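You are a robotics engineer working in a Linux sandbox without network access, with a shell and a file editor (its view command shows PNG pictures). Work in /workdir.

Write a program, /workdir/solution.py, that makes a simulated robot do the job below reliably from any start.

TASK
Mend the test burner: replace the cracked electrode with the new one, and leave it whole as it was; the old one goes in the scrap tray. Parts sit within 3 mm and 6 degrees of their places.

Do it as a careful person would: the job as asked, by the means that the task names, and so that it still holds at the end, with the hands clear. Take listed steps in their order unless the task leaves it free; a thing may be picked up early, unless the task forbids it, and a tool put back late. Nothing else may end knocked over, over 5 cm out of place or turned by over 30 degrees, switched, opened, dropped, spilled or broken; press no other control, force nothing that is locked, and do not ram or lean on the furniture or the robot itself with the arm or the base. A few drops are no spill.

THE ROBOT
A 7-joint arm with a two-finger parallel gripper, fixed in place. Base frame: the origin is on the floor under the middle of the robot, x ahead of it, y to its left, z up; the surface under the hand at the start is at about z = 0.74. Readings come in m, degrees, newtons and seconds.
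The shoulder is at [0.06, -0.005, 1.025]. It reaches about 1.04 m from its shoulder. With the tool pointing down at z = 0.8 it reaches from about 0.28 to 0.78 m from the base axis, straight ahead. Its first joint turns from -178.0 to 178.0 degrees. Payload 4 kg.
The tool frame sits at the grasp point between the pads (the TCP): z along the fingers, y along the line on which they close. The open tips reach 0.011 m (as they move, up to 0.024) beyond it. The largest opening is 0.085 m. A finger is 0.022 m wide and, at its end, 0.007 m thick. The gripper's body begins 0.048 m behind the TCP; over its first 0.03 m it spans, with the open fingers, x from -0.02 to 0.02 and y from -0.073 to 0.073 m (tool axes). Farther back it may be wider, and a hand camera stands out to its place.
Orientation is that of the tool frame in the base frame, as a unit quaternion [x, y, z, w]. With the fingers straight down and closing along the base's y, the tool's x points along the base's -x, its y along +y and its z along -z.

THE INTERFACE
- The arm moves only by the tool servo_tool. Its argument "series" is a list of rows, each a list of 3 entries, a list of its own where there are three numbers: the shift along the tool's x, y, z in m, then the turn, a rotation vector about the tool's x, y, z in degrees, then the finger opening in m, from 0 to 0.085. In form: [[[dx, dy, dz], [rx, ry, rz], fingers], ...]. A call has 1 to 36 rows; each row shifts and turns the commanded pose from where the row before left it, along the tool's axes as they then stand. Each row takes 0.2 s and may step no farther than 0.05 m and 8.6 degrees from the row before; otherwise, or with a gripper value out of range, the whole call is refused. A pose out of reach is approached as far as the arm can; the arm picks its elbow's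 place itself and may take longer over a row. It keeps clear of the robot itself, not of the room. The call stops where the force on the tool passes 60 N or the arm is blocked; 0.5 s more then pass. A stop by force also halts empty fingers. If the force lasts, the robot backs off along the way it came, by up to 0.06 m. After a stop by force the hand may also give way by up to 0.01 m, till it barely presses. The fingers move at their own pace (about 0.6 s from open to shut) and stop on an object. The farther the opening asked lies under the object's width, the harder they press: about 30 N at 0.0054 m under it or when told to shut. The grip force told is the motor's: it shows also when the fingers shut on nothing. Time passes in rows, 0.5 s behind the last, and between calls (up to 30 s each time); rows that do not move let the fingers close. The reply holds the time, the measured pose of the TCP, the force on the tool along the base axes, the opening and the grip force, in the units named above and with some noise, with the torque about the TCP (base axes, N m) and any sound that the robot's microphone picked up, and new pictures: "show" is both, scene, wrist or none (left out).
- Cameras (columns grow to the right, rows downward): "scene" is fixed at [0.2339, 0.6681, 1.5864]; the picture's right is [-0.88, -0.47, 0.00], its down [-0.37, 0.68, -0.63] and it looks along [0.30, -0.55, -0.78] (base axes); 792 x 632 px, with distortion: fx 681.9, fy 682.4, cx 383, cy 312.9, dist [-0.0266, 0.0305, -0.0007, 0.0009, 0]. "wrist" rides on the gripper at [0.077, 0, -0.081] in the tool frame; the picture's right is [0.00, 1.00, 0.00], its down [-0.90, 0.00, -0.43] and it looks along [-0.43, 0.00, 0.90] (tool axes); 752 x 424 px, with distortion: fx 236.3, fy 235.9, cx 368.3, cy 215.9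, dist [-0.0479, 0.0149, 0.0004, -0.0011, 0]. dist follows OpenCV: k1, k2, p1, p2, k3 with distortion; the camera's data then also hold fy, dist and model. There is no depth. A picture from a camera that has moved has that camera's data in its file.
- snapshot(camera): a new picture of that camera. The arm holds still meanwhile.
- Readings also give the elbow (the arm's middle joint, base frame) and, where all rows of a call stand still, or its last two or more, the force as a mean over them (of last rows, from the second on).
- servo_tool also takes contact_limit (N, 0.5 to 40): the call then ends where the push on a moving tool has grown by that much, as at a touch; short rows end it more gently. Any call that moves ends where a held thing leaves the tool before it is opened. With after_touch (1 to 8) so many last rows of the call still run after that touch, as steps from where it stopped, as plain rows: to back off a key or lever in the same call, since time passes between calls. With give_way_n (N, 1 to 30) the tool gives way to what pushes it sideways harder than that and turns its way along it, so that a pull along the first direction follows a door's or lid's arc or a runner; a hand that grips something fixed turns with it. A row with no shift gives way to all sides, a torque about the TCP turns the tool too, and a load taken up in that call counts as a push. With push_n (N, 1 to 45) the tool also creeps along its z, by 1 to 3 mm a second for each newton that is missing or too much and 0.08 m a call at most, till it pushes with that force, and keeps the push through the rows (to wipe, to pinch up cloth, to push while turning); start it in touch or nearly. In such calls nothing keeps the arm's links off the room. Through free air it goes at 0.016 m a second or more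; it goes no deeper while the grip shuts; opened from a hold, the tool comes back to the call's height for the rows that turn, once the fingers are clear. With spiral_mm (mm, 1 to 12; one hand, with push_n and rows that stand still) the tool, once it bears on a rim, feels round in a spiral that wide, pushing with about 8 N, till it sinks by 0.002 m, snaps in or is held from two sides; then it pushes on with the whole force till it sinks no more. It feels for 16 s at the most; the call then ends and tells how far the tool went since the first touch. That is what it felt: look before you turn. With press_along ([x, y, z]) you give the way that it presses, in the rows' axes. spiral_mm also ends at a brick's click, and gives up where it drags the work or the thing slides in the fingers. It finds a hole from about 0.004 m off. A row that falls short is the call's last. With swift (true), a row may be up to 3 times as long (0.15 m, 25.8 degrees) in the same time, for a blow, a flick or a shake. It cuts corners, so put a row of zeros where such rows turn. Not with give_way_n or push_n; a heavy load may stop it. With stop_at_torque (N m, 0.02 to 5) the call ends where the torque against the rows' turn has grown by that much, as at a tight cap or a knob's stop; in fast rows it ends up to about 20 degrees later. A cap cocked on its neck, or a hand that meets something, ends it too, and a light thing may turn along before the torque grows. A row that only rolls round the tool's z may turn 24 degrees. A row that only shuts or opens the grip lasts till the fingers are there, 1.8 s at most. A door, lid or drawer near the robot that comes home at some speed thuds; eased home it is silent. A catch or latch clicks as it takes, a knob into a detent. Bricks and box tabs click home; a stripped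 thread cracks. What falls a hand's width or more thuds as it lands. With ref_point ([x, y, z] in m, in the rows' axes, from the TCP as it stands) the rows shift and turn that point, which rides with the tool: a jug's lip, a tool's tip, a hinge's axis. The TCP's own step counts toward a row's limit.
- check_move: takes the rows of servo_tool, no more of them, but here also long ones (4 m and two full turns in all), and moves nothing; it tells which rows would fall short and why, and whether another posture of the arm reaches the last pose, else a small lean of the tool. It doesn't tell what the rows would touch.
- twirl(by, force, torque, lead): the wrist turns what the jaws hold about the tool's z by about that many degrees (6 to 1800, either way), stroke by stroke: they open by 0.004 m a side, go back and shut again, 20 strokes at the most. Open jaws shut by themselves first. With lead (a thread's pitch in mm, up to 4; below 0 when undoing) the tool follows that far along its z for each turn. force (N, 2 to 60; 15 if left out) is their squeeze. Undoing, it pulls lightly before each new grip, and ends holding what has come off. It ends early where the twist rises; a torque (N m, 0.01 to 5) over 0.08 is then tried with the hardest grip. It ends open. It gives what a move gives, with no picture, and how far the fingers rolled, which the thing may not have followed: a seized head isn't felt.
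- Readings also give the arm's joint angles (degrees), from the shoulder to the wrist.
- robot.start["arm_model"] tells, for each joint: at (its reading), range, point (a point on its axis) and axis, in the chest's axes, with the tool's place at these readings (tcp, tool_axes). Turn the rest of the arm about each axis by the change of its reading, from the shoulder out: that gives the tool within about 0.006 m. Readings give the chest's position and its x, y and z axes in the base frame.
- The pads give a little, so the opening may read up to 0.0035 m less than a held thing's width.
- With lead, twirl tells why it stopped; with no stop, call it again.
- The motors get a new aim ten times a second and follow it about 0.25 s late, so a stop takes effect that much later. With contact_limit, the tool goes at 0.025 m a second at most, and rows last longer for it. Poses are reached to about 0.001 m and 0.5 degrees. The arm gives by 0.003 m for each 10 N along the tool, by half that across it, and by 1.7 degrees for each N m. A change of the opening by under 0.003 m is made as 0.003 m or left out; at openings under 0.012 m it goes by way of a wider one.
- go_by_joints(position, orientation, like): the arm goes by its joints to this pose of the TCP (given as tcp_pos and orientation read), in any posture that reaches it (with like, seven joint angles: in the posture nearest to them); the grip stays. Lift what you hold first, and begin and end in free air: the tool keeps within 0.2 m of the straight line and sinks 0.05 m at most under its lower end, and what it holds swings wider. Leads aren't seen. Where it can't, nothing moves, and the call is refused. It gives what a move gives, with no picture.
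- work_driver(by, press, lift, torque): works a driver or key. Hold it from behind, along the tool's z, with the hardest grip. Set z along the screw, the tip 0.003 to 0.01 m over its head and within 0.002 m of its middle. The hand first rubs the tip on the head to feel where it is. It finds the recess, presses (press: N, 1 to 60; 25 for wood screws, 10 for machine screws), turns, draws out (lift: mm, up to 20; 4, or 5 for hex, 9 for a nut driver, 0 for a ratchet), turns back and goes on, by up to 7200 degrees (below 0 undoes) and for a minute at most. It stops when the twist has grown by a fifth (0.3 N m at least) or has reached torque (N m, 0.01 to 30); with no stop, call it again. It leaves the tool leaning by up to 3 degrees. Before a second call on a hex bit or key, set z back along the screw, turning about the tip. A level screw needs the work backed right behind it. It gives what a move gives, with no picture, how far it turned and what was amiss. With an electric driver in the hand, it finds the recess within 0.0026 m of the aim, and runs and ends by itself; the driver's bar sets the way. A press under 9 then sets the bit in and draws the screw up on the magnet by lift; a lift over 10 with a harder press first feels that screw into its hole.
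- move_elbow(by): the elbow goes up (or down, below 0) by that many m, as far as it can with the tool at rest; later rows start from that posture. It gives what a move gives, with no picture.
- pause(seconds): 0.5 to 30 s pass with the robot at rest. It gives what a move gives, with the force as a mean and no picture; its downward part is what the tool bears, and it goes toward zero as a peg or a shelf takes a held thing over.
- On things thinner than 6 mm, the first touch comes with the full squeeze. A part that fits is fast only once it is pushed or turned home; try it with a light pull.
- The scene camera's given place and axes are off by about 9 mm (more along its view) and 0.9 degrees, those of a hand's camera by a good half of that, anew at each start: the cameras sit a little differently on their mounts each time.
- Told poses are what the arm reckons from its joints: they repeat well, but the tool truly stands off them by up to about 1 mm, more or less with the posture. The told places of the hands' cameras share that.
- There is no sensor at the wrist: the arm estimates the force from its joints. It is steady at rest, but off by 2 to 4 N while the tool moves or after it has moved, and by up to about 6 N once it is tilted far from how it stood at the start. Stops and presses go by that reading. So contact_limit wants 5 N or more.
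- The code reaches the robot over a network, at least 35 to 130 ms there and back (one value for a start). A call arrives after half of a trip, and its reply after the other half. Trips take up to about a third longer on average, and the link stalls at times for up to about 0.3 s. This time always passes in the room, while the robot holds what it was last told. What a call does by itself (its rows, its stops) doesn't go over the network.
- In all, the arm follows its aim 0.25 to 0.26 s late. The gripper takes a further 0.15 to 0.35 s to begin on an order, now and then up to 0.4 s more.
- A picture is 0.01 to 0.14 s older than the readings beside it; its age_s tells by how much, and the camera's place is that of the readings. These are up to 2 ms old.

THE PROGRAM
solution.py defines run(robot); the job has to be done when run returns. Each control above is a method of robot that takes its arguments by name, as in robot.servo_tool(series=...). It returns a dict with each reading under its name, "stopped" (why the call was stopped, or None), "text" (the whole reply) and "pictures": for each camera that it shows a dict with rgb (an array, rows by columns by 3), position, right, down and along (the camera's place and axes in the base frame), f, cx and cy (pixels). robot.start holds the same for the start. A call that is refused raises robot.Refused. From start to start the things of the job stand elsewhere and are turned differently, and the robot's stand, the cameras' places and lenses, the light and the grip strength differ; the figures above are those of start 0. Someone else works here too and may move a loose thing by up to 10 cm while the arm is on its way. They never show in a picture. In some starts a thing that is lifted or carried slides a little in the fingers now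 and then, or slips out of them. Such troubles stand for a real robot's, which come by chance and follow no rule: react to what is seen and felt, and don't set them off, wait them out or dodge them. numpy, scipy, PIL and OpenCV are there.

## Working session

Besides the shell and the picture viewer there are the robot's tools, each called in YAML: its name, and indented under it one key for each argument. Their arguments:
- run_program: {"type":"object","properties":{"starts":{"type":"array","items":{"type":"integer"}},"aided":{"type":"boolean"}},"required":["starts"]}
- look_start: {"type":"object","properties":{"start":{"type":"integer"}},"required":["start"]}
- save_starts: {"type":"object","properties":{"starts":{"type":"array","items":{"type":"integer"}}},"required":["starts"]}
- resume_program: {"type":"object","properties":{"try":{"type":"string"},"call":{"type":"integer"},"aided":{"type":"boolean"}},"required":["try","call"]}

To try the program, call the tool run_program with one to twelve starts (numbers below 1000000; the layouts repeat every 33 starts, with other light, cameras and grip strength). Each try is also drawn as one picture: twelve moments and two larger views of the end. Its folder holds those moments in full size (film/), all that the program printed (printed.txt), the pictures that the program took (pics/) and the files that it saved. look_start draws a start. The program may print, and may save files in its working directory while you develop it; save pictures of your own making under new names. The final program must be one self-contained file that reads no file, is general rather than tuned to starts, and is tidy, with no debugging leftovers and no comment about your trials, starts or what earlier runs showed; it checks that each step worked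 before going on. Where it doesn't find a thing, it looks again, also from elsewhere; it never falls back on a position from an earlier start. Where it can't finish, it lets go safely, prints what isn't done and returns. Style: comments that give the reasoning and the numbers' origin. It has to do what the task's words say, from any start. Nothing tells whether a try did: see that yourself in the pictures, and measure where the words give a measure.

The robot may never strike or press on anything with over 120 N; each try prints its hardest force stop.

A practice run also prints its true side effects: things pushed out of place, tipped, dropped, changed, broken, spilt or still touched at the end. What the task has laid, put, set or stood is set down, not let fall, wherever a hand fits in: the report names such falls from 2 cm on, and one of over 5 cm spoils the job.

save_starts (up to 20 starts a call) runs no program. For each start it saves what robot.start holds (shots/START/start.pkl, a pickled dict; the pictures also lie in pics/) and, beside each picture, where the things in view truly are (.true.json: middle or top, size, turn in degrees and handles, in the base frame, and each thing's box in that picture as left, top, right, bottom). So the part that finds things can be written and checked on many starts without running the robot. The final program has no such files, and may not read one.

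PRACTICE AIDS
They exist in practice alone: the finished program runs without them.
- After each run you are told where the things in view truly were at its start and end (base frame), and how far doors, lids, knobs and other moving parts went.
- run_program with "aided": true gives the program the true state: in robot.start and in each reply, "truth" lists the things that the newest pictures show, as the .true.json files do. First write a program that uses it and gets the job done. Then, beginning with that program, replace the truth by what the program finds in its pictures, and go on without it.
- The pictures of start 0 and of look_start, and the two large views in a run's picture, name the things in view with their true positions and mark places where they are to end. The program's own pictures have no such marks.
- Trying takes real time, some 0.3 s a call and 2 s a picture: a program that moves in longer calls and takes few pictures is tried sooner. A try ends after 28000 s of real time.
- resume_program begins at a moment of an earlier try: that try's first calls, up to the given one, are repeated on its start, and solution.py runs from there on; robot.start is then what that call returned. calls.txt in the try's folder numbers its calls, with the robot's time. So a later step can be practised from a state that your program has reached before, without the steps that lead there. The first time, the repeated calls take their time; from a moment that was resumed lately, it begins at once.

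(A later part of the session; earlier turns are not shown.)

```bash
cd /workdir; cat dev/p1_geometry.py dev/p2_arm.py
```

```text
"""Mend the test burner: put the new electrode in place of the cracked one.

As the leaflet shows, the pan support, the cap and the flame crown come off and
are parked on the bench, the cracked electrode goes into the scrap tray, the new
one into the socket, and the crown, the cap and the support go back on.

Each thing has a model of a few cylinders and boxes.  The models serve to find
the things in the pictures, to measure their poses by their edges, and to plan
grips and ways that touch nothing else.  The next step is always chosen from
where the parts were last seen, so a part that has slipped or has been moved is
looked for, and the work goes on from there.
"""
import contextlib
import itertools
from functools import cached_property

import cv2
import numpy as np
from scipy.ndimage import maximum_filter1d
from scipy.spatial import ConvexHull, cKDTree
from scipy.spatial.transform import Rotation

# ----------------------------------------------------------------------------
# Poses and solids.  Lengths are in metres, poses are 4x4 matrices.
# ----------------------------------------------------------------------------
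MM = 1e-3
UP = np.array([0.0, 0.0, 1.0])


def pose(place=(0, 0, 0), axes=None):
    T = np.eye(4)
    T[:3, 3] = place
    if axes is not None:
        T[:3, :3] = axes
    return T


def turn(axis, degrees):
    return Rotation.from_euler(axis, degrees, degrees=True).as_matrix()


def level(x, y, z, yaw=0.0):
    return pose((x, y, z), turn("z", yaw))


def inverse(T):
    return pose(-T[:3, :3].T @ T[:3, 3], T[:3, :3].T)


def apply(T, points):
    return np.asarray(points, float) @ T[:3, :3].T + T[:3, 3]


def shifted(T, by):
    return pose(T[:3, 3] + by, T[:3, :3])


def at_height(T, z):
    return pose((T[0, 3], T[1, 3], z), T[:3, :3])


def twist(v):
    """The pose made of the shift v[:3] and the rotation vector v[3:]."""
    return pose(v[:3], Rotation.from_rotvec(v[3:]).as_matrix())


def untwist(T):
    return np.r_[T[:3, 3], Rotation.from_matrix(T[:3, :3]).as_rotvec()]


def yaw_of(T):
    return np.degrees(np.arctan2(T[1, 0], T[0, 0]))


def tilt_of(T):
    return np.degrees(np.arccos(np.clip(T[2, 2], -1, 1)))


def wrapped(angle, period=360.0):
    return (angle + period / 2) % period - period / 2


def dot(a, b):
    return (a * b).sum(-1)


def unit(v):
    return v / np.maximum(np.linalg.norm(v, axis=-1, keepdims=True), 1e-12)


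def line_samples(a, b, count):
    share = (np.arange(count)[:, None] + 0.5) / count
    return a + share * (b - a), 0 * share + (b - a) / np.sqrt((b - a) @ (b - a))


def slab(start, step, low, high):
    """The range of t for which start + t * step lies between low and high."""
    step = np.where(np.abs(step) < 1e-12, 1e-12, step)
    a, b = (low - start) / step, (high - start) / step
    return np.minimum(a, b), np.maximum(a, b)


class Tube:
    """An upright cylinder, with a bore if it has one; sizes are given in mm.

    show names the edges worth measuring: t(op), b(ottom), s(ides), and the
    bore's m(outh) and f(loor).
    """

    def __init__(self, x, y, radius, z0, z1, bore=0.0, show="tbsm"):
        self.centre = np.array([x, y]) * MM
        self.radius, self.bore = radius * MM, bore * MM
        self.z0, self.z1 = z0 * MM, z1 * MM
        self.show = show

    def edges(self, eye, spacing, show):
        """Points on the edges seen from eye, with the edges' directions."""
        found = []
        for name, radius, z in (("t", self.radius, self.z1), ("b", self.radius, self.z0),
                                ("m", self.bore, self.z1), ("f", self.bore, self.z0)):
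            if name in show and radius > 0:
                count = max(12, int(2 * np.pi * radius / spacing))
                a = np.arange(count) * 2 * np.pi / count
                c, s = np.cos(a), np.sin(a)
                found.append((np.c_[self.centre + radius * np.c_[c, s], np.full(count, z)],
                              np.c_[-s, c, 0 * a]))
        to_eye = eye[:2] - self.centre
        if "s" in show and np.linalg.norm(to_eye) > self.radius:
            half = np.arccos(self.radius / np.linalg.norm(to_eye))
            for a in np.arctan2(to_eye[1], to_eye[0]) + np.array([-half, half]):
                xy = self.centre + self.radius * np.array([np.cos(a), np.sin(a)])
                found.append(line_samples(np.r_[xy, self.z0], np.r_[xy, self.z1],
                                          max(2, int((self.z1 - self.z0) / spacing))))
        return found

    def _across(self, start, step, radius):
        p, d = start[:, :2] - self.centre, step[:, :2]
        a = np.maximum((d * d).sum(1), 1e-14)
        middle = -(p * d).sum(1) / a
        square = middle ** 2 - ((p * p).sum(1) - radius ** 2) / a
        half = np.where(square > 0, np.sqrt(np.abs(square)), -1e3)
        return middle - half, middle + half

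    def blocks(self, start, step, skin):
        """Which of the segments pass through the solid, shrunk by skin."""
        a0, a1 = self._across(start, step, self.radius - skin)
        b0, b1 = slab(start[:, 2], step[:, 2], self.z0 + skin, self.z1 - skin)
        t0, t1 = np.maximum(np.maximum(a0, b0), 0), np.minimum(np.minimum(a1, b1), 1)
        hit = t0 < t1
        if self.bore:
            c0, c1 = self._across(start, step, self.bore + skin)
            hit &= (t0 < c0) | (t1 > c1)
        return hit

    def distance(self, points):
        """Signed distance to the solid."""
        r = np.linalg.norm(points[:, :2] - self.centre, axis=1)
        d = np.c_[np.maximum(r - self.radius, self.bore - r if self.bore else -1),
                  np.maximum(self.z0 - points[:, 2], points[:, 2] - self.z1)]
        return np.linalg.norm(np.maximum(d, 0), axis=1) + np.minimum(d.max(1), 0)

    def outline(self):
        """Points whose convex hull is the solid."""
        a = np.arange(16) * np.pi / 8
        ring = self.centre + self.radius * np.c_[np.cos(a), np.sin(a)]
        return np.vstack([np.c_[ring, np.full(16, z)] for z in (self.z0, self.z1)])

    def core(self):
        """Points well inside the solid."""
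        ring = (self.radius + self.bore) / 2 * np.array([(1, 0), (0, 1), (-1, 0), (0, -1)])
        return [np.r_[xy, (self.z0 + self.z1) / 2]
                for xy in (self.centre + ring if self.bore else [self.centre])]


class Box:
    """A box given by its ranges in mm along axes that may be turned.

    show names the edges worth measuring: t(op), b(ottom) and s(ides).
    """

    def __init__(self, xs, ys, zs, axes=np.eye(3), show="tbs"):
        self.low, self.high = np.sort(np.array([xs, ys, zs], float) * MM, axis=1).T
        self.axes, self.show = axes, show

    def outline(self):
        ring = [(0, 0), (1, 0), (1, 1), (0, 1)]
        pick = np.array([(i, j, k) for k in (0, 1) for i, j in ring])
        return (self.low + pick * (self.high - self.low)) @ self.axes.T

    def core(self):
        return [self.outline().mean(0)]

    def edges(self, eye, spacing, show):
        c = self.outline()
        pairs = {"b": [(i, (i + 1) % 4) for i in range(4)],
                 "t": [(4 + i, 4 + (i + 1) % 4) for i in range(4)],
                 "s": [(i, i + 4) for i in range(4)]}
        return [line_samples(c[i], c[j], max(1, int(np.linalg.norm(c[i] - c[j]) / spacing)))
                for name in pairs if name in show for i, j in pairs[name]]

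    def blocks(self, start, step, skin):
        t0, t1 = slab(start @ self.axes, step @ self.axes, self.low + skin, self.high - skin)
        return np.maximum(t0.max(1), 0) < np.minimum(t1.min(1), 1)

    def distance(self, points):
        p = points @ self.axes
        d = np.maximum(self.low - p, p - self.high)
        return np.linalg.norm(np.maximum(d, 0), axis=1) + np.minimum(d.max(1), 0)


class Body:
    """Solids and further straight edges (pairs of points in mm) at a pose."""

    def __init__(self, solids, T=None, lines=()):
        self.solids, self.T = solids, T
        self.lines = np.array(lines, float) * MM

    def edges(self, eye, spacing, show=None):
        """Points on the edges and the edges' directions, in the base frame."""
        eye = apply(inverse(self.T), eye)
        upside_down = str.maketrans("tbmf", "btfm") if self.T[2, 2] < 0 else {}
        found = [edge for solid in self.solids
                 for edge in solid.edges(eye, spacing, show or solid.show.translate(upside_down))]
        found += [line_samples(a, b, max(2, int(np.linalg.norm(b - a) / spacing)))
                  for a, b in self.lines]
        points, directions = (np.vstack(column) for column in zip(*found))
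        return apply(self.T, points), directions @ self.T[:3, :3].T

    def rim(self, eye, spacing, width):
        """The silhouette: points, directions, and steps of this width to its inside."""
        points, directions = self.edges(eye, spacing, "tbsmf")
        rays = unit(points - eye)
        across = width * unit(np.cross(directions, rays))
        left, right = (self.hides(points + side * across + 0.5 * rays, eye, 0) for side in (1, -1))
        keep = left != right
        return points[keep], directions[keep], np.where(left[:, None], across, -across)[keep]

    def hides(self, points, eye, skin):
        back = inverse(self.T)
        start = apply(back, points)
        step = apply(back, eye) - start
        return np.any([solid.blocks(start, step, skin) for solid in self.solids], axis=0)

    def distance(self, points):
        local = apply(inverse(self.T), points)
        return np.min([solid.distance(local) for solid in self.solids], axis=0)

    @cached_property
    def wireframe(self):
        """Points 4 mm apart on all edges, in the body's own frame."""
        return np.vstack([points for solid in self.solids for eye in np.eye(3)[:2]
                          for points, _ in solid.edges(eye, 4 * MM, "tbs" if eye[0] else "s")])

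    def clearance(self, others, floor=-np.inf, most=0.03, enough=0.0):
        """The least distance to the floor and the other bodies, between enough and most."""
        mine = apply(self.T, self.wireframe)
        least = min(most, mine[:, 2].min() - floor)
        for other in others:
            if least <= enough:
                break
            theirs = apply(other.T, other.wireframe)
            for body, own, points in ((self, mine, theirs), (other, theirs, mine)):
                near = np.all((points > own.min(0) - most) & (points < own.max(0) + most), 1)
                if near.any():
                    least = body.distance(points[near]).min(initial=least)
        return least


# ----------------------------------------------------------------------------
# The arm
# ----------------------------------------------------------------------------
FINGERS_DOWN = np.diag([-1.0, 1.0, -1.0])
WIDEST = 0.085


class Setback(Exception):
    """A step did not work out; looking afresh and trying again may help."""


class FellShort(Setback):
    """The arm could not follow a row, as when a joint is at its end."""


class Lost(Setback):
    """A thing was looked for everywhere in vain."""


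def tip_reach(gap):
    """How far the finger tips lie beyond the TCP.

    Each finger swings on a 57.5 mm link, which gives the data sheet's 11 mm
    when open and 24 mm when shut.
    """
    return np.sqrt(0.0575 ** 2 - (gap / 2 - 0.0055) ** 2) - 0.033


def tool_axes(yaw, lean=0.0):
    """Fingers down at this yaw; a lean above 0 points them to the camera's side."""
    return turn("z", yaw) @ FINGERS_DOWN @ turn("y", lean)


def lean_and_yaw(axes):
    """Split tool axes into a level rotation vector and the yaw made before it."""
    about = np.cross(-UP, axes[:, 2])
    lean = unit(about) * np.arctan2(np.linalg.norm(about), -axes[2, 2])
    return lean, yaw_of(Rotation.from_rotvec(-lean).as_matrix() @ axes @ FINGERS_DOWN)


class Arm:
    """Absolute moves on top of servo_tool's relative rows.

    Rows chain from the commanded pose, which the robot does not tell, so it is
    tracked here as aim.
    """

    def __init__(self, robot):
        self.robot = robot
        self.opening = WIDEST
        self._read(robot.start)
        self.aim = self.tool.copy()
        model = robot.start["arm_model"]
        chest = pose(robot.start["chest position"], np.array(robot.start["chest axes"]).T)
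        joints = apply(chest, model["point"])
        self.shoulder, elbow, wrist = joints[1], joints[3], joints[5]
        self.upper_arm = np.linalg.norm(elbow - self.shoulder)
        self.forearm = np.linalg.norm(wrist - elbow)
        self.hand_length = np.linalg.norm(apply(chest, model["tcp"]) - wrist)

    def _read(self, reply):
        self.reply = reply
        self.tool = pose(reply["tcp_pos"], Rotation.from_quat(reply["orientation"]).as_matrix())
        self.gap = reply["finger_gap"]

    def _call(self, control, **arguments):
        try:
            self._read(control(**arguments))
        except self.robot.Refused as reason:
            raise Setback(f"the robot refused a move: {reason}") from reason

    def bearing(self, place):
        return np.degrees(np.arctan2(place[1] - self.shoulder[1], place[0] - self.shoulder[0]))

    def upright_posture(self, T):
        """Stretch (share of full), elbow, wrist bend and wrist roll with the elbow on top.

        T may be a whole stack of poses.
        """
        x, y, z, place = np.moveaxis(T[..., :3, :], -1, 0)
        to_wrist = place - self.hand_length * z - self.shoulder
        far = np.linalg.norm(to_wrist, axis=-1, keepdims=True)
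        along = (far ** 2 + self.upper_arm ** 2 - self.forearm ** 2) / (2 * far)
        ahead = to_wrist / far
        left = unit(np.cross(UP, ahead))
        rise = np.sqrt(np.maximum(self.upper_arm ** 2 - along ** 2, 0.0))
        elbow = along * ahead + rise * np.cross(ahead, left)
        forearm = unit(to_wrist - elbow)
        bend = np.degrees(np.arccos(np.clip(dot(forearm, z), -1, 1)))
        # The last joint reads 0 where the tool's y lies against the axis of the bend.
        hinge = np.cross(forearm, z)
        hinge *= np.sign(dot(hinge, left))[..., None]
        roll = np.degrees(np.arctan2(dot(hinge, x), -dot(hinge, y)))
        return far[..., 0] / (self.upper_arm + self.forearm), self.shoulder + elbow, bend, roll

    def strain(self, T):
        """Below 1 for a pose that keeps a margin to every limit of the arm.

        The limits are 117 degrees of bend and 175 of roll; the stretch is
        0.33 with the elbow folded and 1 with it straight.  A bend near 0
        leaves the roll undefined.
        """
        stretch, _, bend, roll = self.upright_posture(T)
        return np.max([abs(stretch - 0.675) / 0.305, abs(bend - 62) / 50, abs(roll) / 160], axis=0)

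    def _path(self, start, start_yaw, goal, step):
        """Poses from start to goal, eased at both ends, and the goal's yaw.

        The hand never turns through the side where its last joint ends, which
        is where the camera faces the robot.
        """
        lean0, _ = lean_and_yaw(start[:3, :3])
        lean1, yaw1 = lean_and_yaw(goal[:3, :3])
        middle = self.bearing(goal[:3, 3]) + 180
        if abs(wrapped(yaw1 - start_yaw)) < 20 and abs(start_yaw - middle) < 200:
            middle = start_yaw
        yaw1 = middle + wrapped(yaw1 - middle)
        swing = abs(yaw1 - start_yaw) + np.degrees(np.linalg.norm(lean1 - lean0))
        rows = max(np.linalg.norm(goal[:3, 3] - start[:3, 3]) / step, swing / 8.0)
        count = int(np.ceil(max(rows, 1e-6)))
        weights = np.r_[0.4, np.ones(count), 0.4] if count > 2 else np.ones(count)
        return [pose(start[:3, 3] + s * (goal[:3, 3] - start[:3, 3]),
                     Rotation.from_rotvec(lean0 + s * (lean1 - lean0)).as_matrix()
                     @ tool_axes(start_yaw + s * (yaw1 - start_yaw)))
                for s in np.cumsum(weights) / weights.sum()], yaw1

    def _yaw(self):
        """The aim's yaw, counted on through full turns as the last joint has made them."""
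        near = self.bearing(self.aim[:3, 3]) + 180 + self.reply["joint angles"][6]
        return near + wrapped(lean_and_yaw(self.aim[:3, :3])[1] - near)

    def way(self, goals, step):
        """The poses, one for each row, from the aim through the goals."""
        path, yaw = [self.aim], self._yaw()
        for goal in goals:
            part, yaw = self._path(path[-1], yaw, goal, step)
            path += part
        return path

    def move(self, *goals, step=0.04, opening=None, rest=0, look=False, touch=None):
        """Go through the goals in straight lines; True if a touch ended the move.

        step is the way per row, rest a number of still rows at the end, and
        touch the rise of force in N that ends the move.
        """
        if opening is not None:
            self.opening = opening
        path = self.way(goals, step)
        path += [path[-1]] * rest
        for first in range(0, len(path) - 1, 36):
            piece = path[first:first + 37]
            steps = [untwist(inverse(a) @ b) for a, b in zip(piece, piece[1:])]
            options = {"contact_limit": touch} if touch else {}
            if look and first + 37 >= len(path):
                options["show"] = "wrist"
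            rows = [[s[:3].tolist(), np.degrees(s[3:]).tolist(), self.opening] for s in steps]
            self._call(self.robot.servo_tool, series=rows, **options)
            if self.reply["stopped"]:
                if touch and "as much as was asked" in self.reply["stopped"]:
                    self.aim = self._nearest_on(piece)
                    return True
                self.aim = self.tool.copy()
                raise Setback("the arm was stopped: " + self.reply["stopped"])
            self.aim = piece[-1]
        miss = untwist(inverse(self.aim) @ self.tool)
        off = np.linalg.norm(miss[:3])
        if goals and not touch:
            if off > 0.012 or np.linalg.norm(miss[3:]) > 0.06:
                self.aim = self.tool.copy()
                raise FellShort("the arm fell short of its goal")
            # Single readings scatter by 0.4 mm about the commanded pose, so a small share
            # of each keeps the aim on it.  A plain miss, as after a touch, is taken whole.
            self.aim = self.aim @ twist(miss if off > 0.0025 else 0.15 * miss)
        return False

    def _nearest_on(self, path):
        """After a touch the robot commands the point of the path that the tool got to."""
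        options = []
        for a, b in zip(path, path[1:]):
            way = b[:3, 3] - a[:3, 3]
            share = (self.tool[:3, 3] - a[:3, 3]) @ way / max(way @ way, 1e-12)
            options.append(a @ twist(np.clip(share, 0, 1) * untwist(inverse(a) @ b)))
        return min(options, key=lambda T: np.linalg.norm(T[:3, 3] - self.tool[:3, 3]))

    def grip(self, opening):
        """Five rows cover the fingers' delay of up to 0.75 s and their way."""
        self.move(opening=opening, rest=5)

    def raise_elbow(self, tolerance=0.1):
        """Turning the hand swings the elbow sideways and down, toward the bench."""
        top = self.upright_posture(self.tool)[1]
        if np.linalg.norm(top - self.reply["elbow"]) > tolerance:
            self._call(self.robot.move_elbow, by=float(max(top[2] - self.reply["elbow"][2], 0.02)))

    @property
    def is_flipped(self):
        """A wrist that has passed through its straight pose may come out turned half round."""
        twisted, bent = self.reply["joint angles"][4:6]
        return bent < 0 and abs(twisted) > 90

    def unwind(self, place):
        """Go by the joints to point down at a place, with the elbow on top and no joint twisted.

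        In rows the arm keeps to the kind of posture that it is in, and may get stuck in it.
        """
        bearing = float(self.bearing(place))
        goal = pose(place, tool_axes(bearing + 180))
        for _ in range(3):  # a refusal is not always final; rows are the last resort
            with contextlib.suppress(Setback):
                self._call(self.robot.go_by_joints, position=goal[:3, 3].tolist(),
                           orientation=Rotation.from_matrix(goal[:3, :3]).as_quat().tolist(),
                           like=[bearing, 15, 0, 80, 0, 85, 0])
                self.aim = self.tool.copy() if self.reply["stopped"] else goal
                return
```

```bash
cd /workdir; cat dev/p3_things.py dev/p5_cell.py
```

```text
# ----------------------------------------------------------------------------
# The things of the job.  Sizes are in mm, from fits to close wrist pictures.
# Each thing's origin is the middle of its foot.
# ----------------------------------------------------------------------------
BENCH_HEIGHT = 0.74  # as the task gives it; the survey measures it
CORNERS = [(1, 1), (1, -1), (-1, 1), (-1, -1)]


class Thing(Body):
    """A body that can be found in pictures; its pose is None while unknown.

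    grain: the step in mm of the search for it.
    cues: pairs of a colour and the solids (None for all) whose silhouette has it.
    rests: the ways it can be turned while it rests on a level top.
    mark: a colour and the points that show it, which tell the thing's yaw.
    rim_only: it is of one colour, so that only its silhouette makes edges.
    period: the turn about its axis after which it looks the same, 0 if it is round.
    """

    def __init__(self, name, solids, grain, cues, rests, mark=None, lines=(), rim_only=False,
                 period=360):
        super().__init__(solids, None, lines)
        self.name, self.grain, self.mark = name, grain * MM, mark
        self.rim_only, self.period = rim_only, period
        self.doubted = False  # True while it has yet to be looked at closely, from two sides
        self.cues = [(colour, some or solids) for colour, some in cues]
        self.middle = (self.wireframe.min(0) + self.wireframe.max(0)) / 2
        self.rests = [self.resting(axes) for axes in rests]

    def resting(self, axes):
        """The pose with these axes that has its middle over the origin and lies on z = 0."""
        x, y, _ = axes @ self.middle
        return pose((-x, -y, -(self.wireframe @ axes[2]).min()), axes)

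    def centre(self):
        return apply(self.T, self.middle)

    def keep_turn(self, before):
        """Of the turns about its axis that look alike, take the one nearest to that before."""
        if before is not None:
            by = yaw_of(inverse(self.T) @ before)
            self.T = self.T @ level(0, 0, 0, by - (wrapped(by, self.period) if self.period else 0))

    def heights(self):
        return apply(self.T, self.wireframe)[:, 2]


class Part(Thing):
    """A thing that is carried, and that has a seat on the burner.

    seat: its place in the burner's frame; entry: from how high over the seat it can touch.
    slack: if it bears less high than this over the seat, it is in and not on a rim.
    holds: places to grip it, each with its width, its middle (waist) and how far the
        tips best go beyond that (depth).  All but the first are for when it has toppled.
    sides: the angle between the directions from which it can be gripped.
    """

    def __init__(self, *args, seat, entry, slack, holds, sides, **more):
        super().__init__(*args, **more)
        self.seat = pose(np.multiply(seat, MM))
        self.entry, self.slack, self.sides = entry * MM, slack * MM, sides
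        self.holds = [[np.multiply(size, MM) for size in hold] for hold in holds]
        self.width, self.waist, self.depth = self.holds[0]

    @property
    def upside_down(self):
        return tilt_of(self.T) > 120


def turned(period, step, tilt=0.0):
    return [turn("z", yaw) @ turn("y", tilt) for yaw in np.arange(0, period, step)]


EITHER_WAY_UP = [np.eye(3), turn("y", 180)]


def make_burner():
    """The fixed part.  Its x points to the copper gas pipe, away from the electrode."""
    solids = [Box((-68, 68), (-91, 91), (0, 8), show="t"),
              Box((-65.3, 65.3), (-69.3, 69.3), (8, 30), show="t"),
              Box((-67.5, 67.5), (-71.5, 71.5), (8, 27), show=""),
              Tube(0, 0, 40.2, 30, 30.3, show="t"),
              Tube(0, 0, 21, 30, 45.4, 13.6, show="tm"),
              Tube(-31, 0, 9, 30, 45.3, 5, show="tm"),
              Box((67, 108), (-5, 5), (0, 24), show="")]
    solids += [Tube(63 * a, 83 * b, 6, 8, 8.6, show="t") for a, b in CORNERS]
    solids += [Tube(45 * a, 45 * b, 9.7, 30, 34, 6.2, show="tbmf") for a, b in CORNERS]
    pipe = [(x, y, 20) for x in (78, 84, 90, 96) for y in (-2, 0, 2)]
    return Thing("burner", solids, 5, [("other", None)], turned(1, 1), ("brass", pipe))


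def make_whole_burner():
    """The burner with its parts on, as it looks from afar."""
    solids = [Box((-68, 68), (-91, 91), (0, 8)), Box((-66, 66), (-70, 70), (8, 30)),
              Tube(0, 0, 36, 30, 90)]
    cues = [("other", None), ("dark", [Tube(0, 0, 24, 66, 90)])]
    return Thing("burner", solids, 10, cues, turned(180, 15))


def make_tray():
    solids = [Box((-58, 58), (-78, 78), (0, 6))]
    for side in (1, -1):
        solids += [Box((46 * side, 60 * side), (-80, 80), (0, 35)),
                   Box((-60, 60), (66 * side, 80 * side), (0, 35))]
    return Thing("scrap tray", solids, 6, [("red", None)], turned(180, 10), rim_only=True)


def make_board():
    solids = [Box((-28, 28), (-35, 35), (0, 8.4), show="t"),
              Tube(0, 0, 8.1, 8.4, 19.2, 5.15, show="tm")]
    return Thing("spare socket", solids, 4, [("pale", None)], turned(180, 15))


def make_leaflet(facing):
    """An A3 card that leans back 27 degrees, toward its x, over a flat foot."""
    solids = [Box((-3, 0), (-210, 210), (0, 297), turn("y", 26.8)),
              Box((0, 190), (-200, 200), (0, 2))]
    rests = [turn("z", facing + yaw) for yaw in range(-30, 31, 4)]
    return Thing("leaflet", solids, 12, [("other", None)], rests, rim_only=True)


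def make_support():
    """It is gripped by its hub, between the arms.  On its side it is tilted 88 degrees."""
    solids = [Tube(0, 0, 18, 49, 60.5, 10.8)]
    solids += [Box((16, 68.7), (-4, 4), (50, 59), turn("z", 45 + 90 * k)) for k in range(4)]
    solids += [Tube(45 * a, 45 * b, 4.7, 0, 51) for a, b in CORNERS]
    rests = turned(90, 5) + turned(90, 5, 180) + turned(360, 8, 88)
    holds = [(36, (0, 0, 55), 8.5)] + [(9.4, (45 * a, 45 * b, 22), 10) for a, b in CORNERS]
    return Part("pan support", solids, 3, [("dark", None)], rests, rim_only=True, period=90,
                seat=(0, 0, 30), entry=4, slack=2.3, holds=holds, sides=90)


def make_cap():
    """Its glossy wall mirrors the mat, so only its faces have a colour of their own."""
    solids = [Tube(0, 0, 25.3, 5.3, 12.6, show="ts"), Tube(0, 0, 15, 0, 5.3, show="t"),
              Tube(0, 0, 8, 12.6, 13.8, show="")]
    cues = [("dark", [Tube(0, 0, 25.3, 8.5, 9.5)])]
    holds = [(50.6, (0, 0, 9), 6.5), (50.6, (0, 0, 6.5), 4.5)]
    return Part("cap", solids, 3, cues, EITHER_WAY_UP, period=0,
                seat=(0, 0, 60), entry=5.3, slack=3, holds=holds, sides=15)


def make_crown():
    """It is gripped by its brass ring.  The notch for the electrode is on the side of -x."""
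    solids = [Tube(0, 0, 22.8, 20.6, 33.3, 18.9), Tube(0, 0, 38, 17, 20.6, show="tb"),
              Tube(0, 0, 12.8, 0, 17, show="t"), Tube(0, 0, 8.7, 20.6, 25.7, show="t")]
    cues = [("brass", [solids[0], Tube(0, 0, 19, 24.7, 25.7, 8.7)])]
    notch = [(x, y, 19) for x in (-28, -31, -34) for y in (-4, -2, 0, 2, 4)]
    flanks = [((-24.5, y, 20.6), (-37, y, 20.6)) for y in (5.15, -5.15)]
    holds = [(45.6, (0, 0, 29), 6.3), (25.6, (0, 0, 5), 7)]
    return Part("flame crown", solids, 3, cues, EITHER_WAY_UP, ("bench", notch), flanks,
                seat=(0, 0, 32), entry=23, slack=9, holds=holds, sides=10)


def make_electrode(name, colour):
    """Body, collar and stem; lying on its collar and its shoulder, it is tilted 101 degrees."""
    solids = [Tube(0, 0, 4.05, 15, 33.5), Tube(0, 0, 7.6, 12, 15), Tube(0, 0, 3.7, 0, 12),
              Tube(0, 0, 1, 33.5, 39)]
    rests = turned(1, 1) + turned(360, 15, 101)
    holds = [(8.1, (0, 0, 28), 8), (15.2, (0, 0, 13.5), 6)]
    return Part(name, solids, 2, [(colour, solids[:3])], rests, rim_only=True, period=0,
                seat=(-31, 0, 33), entry=12.3, slack=9, holds=holds, sides=15)


def make_hand(tool, gap, sweep=0.0, whole=False):
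    """What the hand fills and hides, from the data sheet and the pictures.

    With sweep it takes in the fingers' way to an opening that much wider, and
    with whole also what lies behind the wrist camera's view.
    """
    inner, outer, tip = gap / 2 / MM, (gap + sweep) / 2 / MM, tip_reach(gap) / MM
    solids = [Box((-22, 22), (-42, 42), (-80, -58))]
    for side in (1, -1):
        solids += [Box((-11, 11), (side * inner, side * (outer + 7)), (tip - 38, tip)),
                   Box((-8, 8), (side * (inner + 6), side * (outer + 15)), (tip - 38, tip - 12)),
                   Box((-18, 18), (side * inner, side * (outer + 30)), (tip - 58, tip - 41)),
                   Box((-20, 20), (0, side * max(outer + 32, 64)), (-80, tip - 58))]
    if whole:
        solids += [Tube(0, 0, 48, -330, -78), Box((45, 103), (-25, 25), (-135, -58)),
                   Box((-72, 88), (-50, 50), (-180, -100))]
    return Body(solids, tool)


def make_pad_edges(tool, gap):
    """Those edges of the pads that the wrist camera always sees."""
    inner, tip = gap / 2 / MM, tip_reach(gap) / MM
    lines = [((-11, 0.18, -24), (-11, 0.18, -2)), ((-9, 0.18, 0.4), (7, 0.18, 0.4)),
             ((11, 1, -3.2), (11, 5.5, -3.2)), ((11, 6.56, -10), (11, 6.56, -4)),
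             ((11, 1.5, -35), (11, 1.5, -4)), ((11, 2, -37.2), (11, 5, -37.2))]
    return Body([], tool, [[(x, side * (inner + y), tip + z) for x, y, z in line]
                           for line in lines for side in (1, -1)])


# ----------------------------------------------------------------------------
# The bench: what stands where, and moves of the hand that keep clear of it
# ----------------------------------------------------------------------------
ON_A_TOP = (4, 4, 0.3, 0.2, 0.2, 6)  # spreads for a thing that rests on a known top
ASKEW = (4, 4, 4, 6, 6, 6)
VIEWING_HEIGHT = 0.14  # the finger tips then pass 25 mm over the whole burner
SEARCH_SPOTS = [(0, 0), (-0.1, -0.2), (0.12, -0.25), (-0.1, 0.2), (0.12, 0.25), (0, -0.45),
                (0, 0.45)]  # from the burner; each pair of pictures covers 0.2 m round its spot


class Cell:
    def __init__(self, robot):
        self.robot, self.arm, self.mount = robot, Arm(robot), Mount()
        self.burner, self.tray, self.board = make_burner(), make_tray(), make_board()
        self.support, self.cap, self.crown = make_support(), make_cap(), make_crown()
        self.old = make_electrode("cracked electrode", "brown")
        self.new = make_electrode("new electrode", "ceramic")
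        self.leaflet, self.bench = make_leaflet(0), BENCH_HEIGHT
        self.held, self.in_hand = None, None  # the part in the fingers, and its pose there
        self.told_mounts = []

    @property
    def things(self):
        return [self.burner, self.tray, self.board, self.leaflet,
                self.support, self.cap, self.crown, self.old, self.new]

    @property
    def electrodes(self):
        return self.old, self.new

    def others(self, *but):
        return [thing for thing in self.things
                if thing.T is not None and thing is not self.held and thing not in but]

    def seat(self, part):
        return self.burner.T @ part.seat

    def is_on_bench(self, thing):
        return thing.heights().min() < self.bench + 3 * MM

    def look(self):
        """A wrist picture with the arm at rest; the hand's pose comes from the camera's."""
        arm = self.arm
        arm.move(rest=1, look=True)
        view = View(arm.reply["pictures"]["wrist"], self.mount, None)
        self.told_mounts.append(untwist(inverse(arm.tool) @ view.told))
        view.gap = arm.gap
        view.hand = make_hand(view.told @ inverse(twist(np.mean(self.told_mounts, 0))), arm.gap)
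        if self.held:
            self.held.T = view.hand.T @ self.in_hand
        return view

    # -- moving ---------------------------------------------------------------
    def is_clear(self, tool, hand):
        """The arm cuts corners by 5 mm; carrying, by 2 mm, but the part may slide down."""
        margin = 9 * MM if self.held else 12 * MM
        bodies = [(hand, tool)] + ([(self.held, tool @ self.in_hand)] if self.held else [])
        for body, body.T in bodies:
            if body.clearance(self.others(), self.bench, margin, 0.99 * margin) < margin:
                return False
        return True

    def travel(self, goal, opening=None):
        """Go straight across, over what is in the way, and down to the goal.

        Where the arm cannot follow, it tries with its elbow up and its fingers
        down, and at last from a fresh posture.
        """
        arm, stops = self.arm, [goal]
        for tries_left in (2, 1, 0):
            if not self.held and (arm.is_flipped or not tries_left):
                self.reset_posture(goal[:3, 3])
            try:
                for stop in stops:
                    arm.move(*self.route(stop, opening), step=0.015 if self.held else 0.04,
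                             opening=opening)
                break
            except FellShort:
                if not tries_left:
                    raise
                arm.raise_elbow(0.0)
                stops = [pose(goal[:3, 3], tool_axes(lean_and_yaw(goal[:3, :3])[1])), goal]
        arm.raise_elbow()
        if arm.aim[2, 3] > goal[2, 3] + 0.5 * MM:
            arm.move(goal, step=0.015)

    def draw_up(self, height=VIEWING_HEIGHT):
        """Lift the hand to this height over the bench, as far as the arm follows."""
        arm = self.arm
        with contextlib.suppress(FellShort):
            arm.move(at_height(arm.aim, max(arm.aim[2, 3], self.bench + height)), step=0.01)

    def reset_posture(self, toward):
        """Take a plain posture that faces this place.

        A move by the joints swings wide, so it is made near the robot and higher than the leaflet.
        """
        arm = self.arm
        here, there = (apply(level(*arm.shoulder[:2], self.bench, arm.bearing(place)),
                             (0.38, 0, 0.34)) for place in (arm.aim[:3, 3], toward))
        self.draw_up()
        with contextlib.suppress(FellShort):
            arm.move(pose(here, arm.aim[:3, :3]))
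        arm.unwind(there)

    def route(self, goal, opening):
        """The corners of the way to over the goal.

        The empty hand keeps to one height.  A part is carried close over
        whatever lies under it, so that it would not fall far.
        """
        arm = self.arm
        wider = max((opening or 0) - arm.gap, 0)
        hand = make_hand(None, min(arm.gap, opening or 1), wider, whole=True)
        lowest = (min if self.held else max)(arm.aim[2, 3], goal[2, 3])
        heights = lowest + np.arange(0, 0.3, 0.003 if self.held else 0.015)
        way, levels, k = arm.way([goal], 0.006), [], 0
        for T in way:
            while not self.is_clear(at_height(T, heights[k]), hand):
                k += 1
                if k == len(heights):
                    raise Setback("no clear way for the hand")
            while k > 0 and self.is_clear(at_height(T, heights[k - 1]), hand):
                k -= 1
            levels.append(k)
        levels = maximum_filter1d(levels, 3 if self.held else 2 * len(levels) + 1)
        steps = np.r_[True, np.diff(levels) != 0, True]
        corners = np.flatnonzero(steps[:-1] | steps[1:])
        return [at_height(way[k], heights[levels[k]]) for k in corners]

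    def look_from(self, place, side, height=VIEWING_HEIGHT):
        """Look down on a place, from nearer the robot if the hand cannot be over it.

        side is the hand's yaw counted from the place's bearing: at 180 the
        camera is on the far side, at 90 on the robot's right.
        """
        arm = self.arm
        bearing = arm.bearing(place)
        outward = turn("z", bearing)[:, 0]
        hand = make_hand(None, arm.gap, whole=True)
        for far in np.arange(max((place - arm.shoulder) @ outward, 0.35), 0.33, -0.02):
            x, y, _ = arm.shoulder + far * outward
            tool = pose((x, y, self.bench + height), tool_axes(bearing + side))
            if arm.strain(tool) < 0.95 and self.is_clear(tool, hand):
                break
        self.travel(tool)
        return self.look()

    # -- the survey -----------------------------------------------------------
    def survey(self):
        views = self.find_burner()
        self.bench = self.burner.T[2, 3]
        middle = self.burner.T[:3, 3]
        leaflet = self.leaflet = make_leaflet(yaw_of(self.burner.T))
        self.choose(leaflet, views, self.level_poses(leaflet, views, grid(middle, 0.5, 0.012)),
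                    ON_A_TOP, 0.45)
        left = self.burner.T[:3, 1]
        views += [self.look_from(middle + shift * left, 180, 0.2) for shift in (-0.2, 0.2)]
        self.map_bench(views)
        for thing in (leaflet, self.board, self.tray, self.new):
            self.find(thing, views, middle, 0.45)
        self.tray.doubted = self.tray.T is None
        self.new.doubted = True  # seen from one side, a standing electrode looks like a lying one

    def find_burner(self):
        """Try where the scene picture suggests, then look along the bench with the hand."""
        arm, whole = self.arm, make_whole_burner()
        places = grid(np.r_[arm.shoulder[:2], self.bench], 0.78, whole.grain)
        places = places[(places[:, 0] > 0) & (np.hypot(*(places - arm.shoulder).T[:2]) > 0.3)]
        view = View(self.robot.start["pictures"]["scene"], Mount(), make_hand(arm.tool, arm.gap))
        for bearing in (0, 45, -45, None):
            layers = cue_layers(whole, [view], [])
            for score, T in candidates(whole, layers, places, whole.rests)[:1]:
                views = score > 0.5 and self.calibrate(T[:3, 3])
                if views:
                    return views
            if bearing is not None:
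                spot = arm.shoulder + turn("z", bearing)[:, 0] / 2
                self.reset_posture(spot)
                view = self.look_from(spot, 180, 0.32)
        raise Lost("the burner was not found")

    def calibrate(self, place):
        """Measure the burner and the wrist camera's true mount together.

        The mount is off by up to 20 mm, and the parts have about 1 mm of play.
        Seen from several sides the burner must stay in one place, and the
        pads must be where the hand has them.  Returns the views, if all agree.
        """
        burner, whole = self.burner, make_whole_burner()
        parts = [self.support, self.cap, self.crown, self.old]
        views, traces, rests = [], [], whole.rests
        self.reset_posture(place)
        for side, height in ((180, 0.28), (90, 0.2), (90, 0.15), (180, 0.15), (270, 0.18)):
            views.append(self.look_from(place, side, height))
            layers = cue_layers(whole, views[-1:], [])
            found = candidates(whole, layers, grid(place, 0.07, 0.004), rests)
            if not found or found[0][0] < 0.45:
                return None
            trace, T = self.trace_burner(views[-1], found[0][1], parts)
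            traces.append(trace)
            place, rests = np.r_[T[:2, 3], self.bench], [level(0, 0, 0, yaw_of(T))]
        burner.T = shifted(rests[0], place)
        mount = Freedom(self.mount, (10, 10, 10, 0.7, 0.7, 0.7))
        freedom = Freedom(burner, (30, 30, 1, 0.2, 0.2, 10), pose(place))
        for slack in (30, 10, 3, 1):
            adjust(traces, [mount, freedom], slack)
        turn_to_mark(burner, views, [], 180)
        # With the fingers down, a higher camera over a higher burner looks the same,
        # but for the pads.
        mount, rough, up, tries = self.mount.T, burner.T, views[0].told[2, :3], []
        for rise in np.linspace(-0.018, 0.018, 7):
            self.mount.T, burner.T = shifted(mount, rise * up), shifted(rough, rise * UP)
            tries.append((self.fit_with_pads(views, parts), self.mount.T, burner.T))
        score, self.mount.T, T = best_first(tries)[0]
        if score < 0.35:  # a right fit bears out 70 % of the burner's edges and 90 % of the pads'
            self.mount.T, burner.T = np.eye(4), None
            return None
        burner.T = level(*T[:3, 3], yaw_of(T))
        for part in parts:
            part.T = self.seat(part)
        return views

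    def fit_with_pads(self, views, parts):
        """Correct the mount and the burner; returns the burner's agreement times the pads'."""
        burner = self.burner
        freedoms = [Freedom(self.mount, (3, 3, 3, 0.5, 0.5, 0.5)),
                    Freedom(burner, (3, 3, 3, 0.2, 0.2, 2), pose(burner.T[:3, 3]))]
        for reach in (4, 3, 2, 2):
            hiding = [Body(part.solids, self.seat(part)) for part in parts]
            traces = [Trace(view, burner, hiding + [view.hand], reach) for view in views]
            pads = [Trace(view, make_pad_edges(view.hand.T, view.gap), [], reach) for view in views]
            adjust(traces + pads, freedoms, reach / 3)
        return agreement(traces) * agreement(pads)

    def trace_burner(self, view, rough, parts):
        """The burner's edges in one picture, and the pose that fits them alone.

        Its edges lie close together, so the fit is begun all round the rough pose.
        """
        burner, tries = self.burner, []
        guesses = [level(0, 0, 0, yaw) for yaw in (-6, 0, 6)]
        guesses += [pose(7 * MM * axes[:, 0]) for axes in turned(360, 90)]
        toward = (view.eye - rough[:3, 3]) / (view.eye - rough[:3, 3])[2]
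        for guess, rise in itertools.product(guesses, (-0.012, 0, 0.012)):
            burner.T = shifted(rough, rise * toward) @ guess
            hiding = [Body(part.solids, self.seat(part)) for part in parts[:3]]
            score = measure(burner, [view], hiding, (5, 5, 10, 0.5, 0.5, 5), reaches=(7, 5, 3, 2))
            tries.append((score, Trace(view, burner, hiding + [view.hand], 2), burner.T))
        burner.T = None
        return max(tries, key=lambda entry: entry[0])[1:]

    def map_bench(self, views):
        """Note the bench's extent, and the places that were not seen to be bare mat."""
        cells = grid(self.burner.T[:3, 3], 0.55, 0.005)
        green, seen = np.zeros((2, len(cells)))
        for view in views:
            free = view.uncovered(self.others())
            green += view.sample(view.colours["bench"] * free, cells)
            seen += view.sample(free, cells)
        bare = (seen > 0.5) & (green > 0.7 * seen)
        self.extent = ConvexHull(cells[bare, :2]).equations
        self.not_bare = cKDTree(cells[~bare, :2])

    def from_edge(self, places):
        return -(places[:, :2] @ self.extent[:, :2].T + self.extent[:, 2]).max(1)

    # -- finding things -------------------------------------------------------
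    def places(self, thing, middle, radius):
        """Places on the bench, each at the height of the top that is there."""
        places = grid(np.r_[middle[:2], self.bench], radius, thing.grain)
        places = places[self.from_edge(places) > 0.01]
        if isinstance(thing, Part):
            tops = [(self.burner, 0), (self.burner, 1), (self.board, 0), (self.tray, 0)]
            for body, solid in ((b, b.solids[k]) for b, k in tops if b.T is not None):
                local = apply(inverse(body.T), places)[:, :2]
                over = np.all((local > solid.low[:2]) & (local < solid.high[:2]), 1)
                places[over, 2] = self.bench + solid.high[2]
        return places

    def level_poses(self, thing, views, places):
        """The likeliest poses in which the thing would rest on a top."""
        found = []
        for height in np.unique(places[:, 2]):
            layers = cue_layers(thing, views, self.others(thing), height + MM)
            found += candidates(thing, layers, places[places[:, 2] == height], thing.rests)
        return [T for score, T in best_first(found)[:12] if score > 0.25]

    def askew_poses(self, thing, views, places):
        """The likeliest poses at any height and tilt, as on an edge or on another part.

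        The leaflet has pictures of the parts, and the support's hub looks like the cap.
        """
        layers = cue_layers(thing, views, [other for other in self.others(thing)
                                           if other in (self.leaflet, self.support)])
        places = np.vstack([places + rise * UP for rise in np.arange(0, 0.045, 2 * thing.grain)])
        found = [climb(thing, layers, T)
                 for _, T in candidates(thing, layers, places, thing.rests)[:6]]
        return [T for score, T in found if score > 0.25]

    def choose(self, thing, views, poses, spreads, least):
        """Give the thing the pose that the views bear out best, if they do so well enough.

        A part has to touch something, and must not be inside anything.
        """
        others, tries, before = self.others(thing), [], thing.T
        layers = cue_layers(thing, views, [])
        for thing.T in poses:
            edges = measure(thing, views, others, spreads, reaches=(9, 6, 4, 3, 2, 2))
            colour = likeness(thing, thing.T, layers)[0]
            gap = thing.clearance(others, self.bench, 4 * MM, -4 * MM)
            if edges >= least and colour > 0.2 and abs(gap) < 3.5 * MM:
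                tries.append((edges + colour, thing.T))
        thing.T = best_first(tries)[0][1] if tries else before
        return bool(tries)

    def find(self, thing, views, middle, radius, fallen=False):
        """Right poses bear out 70 % of the edges and more, wrong ones hardly 60 %."""
        places, before = self.places(thing, middle, radius), thing.T
        poses = self.level_poses(thing, views, places) + [before] * (before is not None)
        if fallen:
            poses.append(self.seat(thing))
        found = self.choose(thing, views, poses, ON_A_TOP, 0.68)
        if fallen and thing in self.electrodes:
            # At a wholly free tilt, too much on the burner looks like so small a thing.
            found = found or self.choose(thing, views, poses, ASKEW, 0.68)
        elif fallen and not (found and self.is_on_bench(thing)):
            poses += self.askew_poses(thing, views, places)
            found = self.choose(thing, views, poses, ASKEW, 0.58)
        if found:
            thing.keep_turn(before)
            if thing.mark:
                self.read_mark(thing, views)
        return found

    def read_mark(self, thing, views):
        if turn_to_mark(thing, views, self.others(thing), 2):
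            measure(thing, views, self.others(thing), (1, 1, 0, 0, 0, 3))

    def locate(self, thing):
        """Look for a thing where it was last, then all round the burner.

        What shows at the side of the pictures is looked at again from over it.
        """
        before = thing.T
        spots = [] if before is None else [thing.centre()] * 2
        spots += [apply(self.burner.T, (u, v, 0)) for u, v in SEARCH_SPOTS]
        for k, spot in enumerate(spots):
            thing.T = None
            if self.look_for(thing, spot, 0.2, (200, 90) if k % 2 else (120, 240)) and (
                    np.hypot(*(thing.centre() - spot)[:2]) < 0.04
                    or self.look_for(thing, thing.centre(), 0.04, (240, 120))):
                thing.keep_turn(before)
                thing.doubted = False
                return
        thing.T = None
        raise Lost(f"the {thing.name} was not found")

    def look_for(self, thing, spot, radius, sides):
        views = [self.look_from(spot, side) for side in sides]
        return self.find(thing, views, spot, radius, fallen=isinstance(thing, Part))

    def sighting(self, thing, view):
        """The share of the thing's known place that is in sight, and its likeness there."""
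        layers = cue_layers(thing, [view], self.others(thing) + [self.held] * bool(self.held))
        in_sight = view.sample(layers[0][2], apply(thing.T, thing.wireframe))[:, 0].mean()
        return in_sight, likeness(thing, thing.T, layers)[0]

    def keep_track(self, view, needed=None):
        """Follow what stood on the bench and is plainly gone; True if someone has moved it.

        A thing that is needed now is found anew in any case.  For a part, one view is not enough.
        """
        moved = False
        for thing in self.others(self.burner, self.leaflet):
            before, (in_sight, like) = thing.centre(), self.sighting(thing, view)
            gone = self.is_on_bench(thing) and in_sight > 0.8 and like < 0.3
            if gone or thing is needed:
                if not self.find(thing, [view], before, 0.13) and thing is needed:
                    self.locate(thing)
                    return True
                if np.linalg.norm(thing.centre() - before) > 5 * MM:
                    moved, thing.doubted = True, isinstance(thing, Part)
        return moved
```

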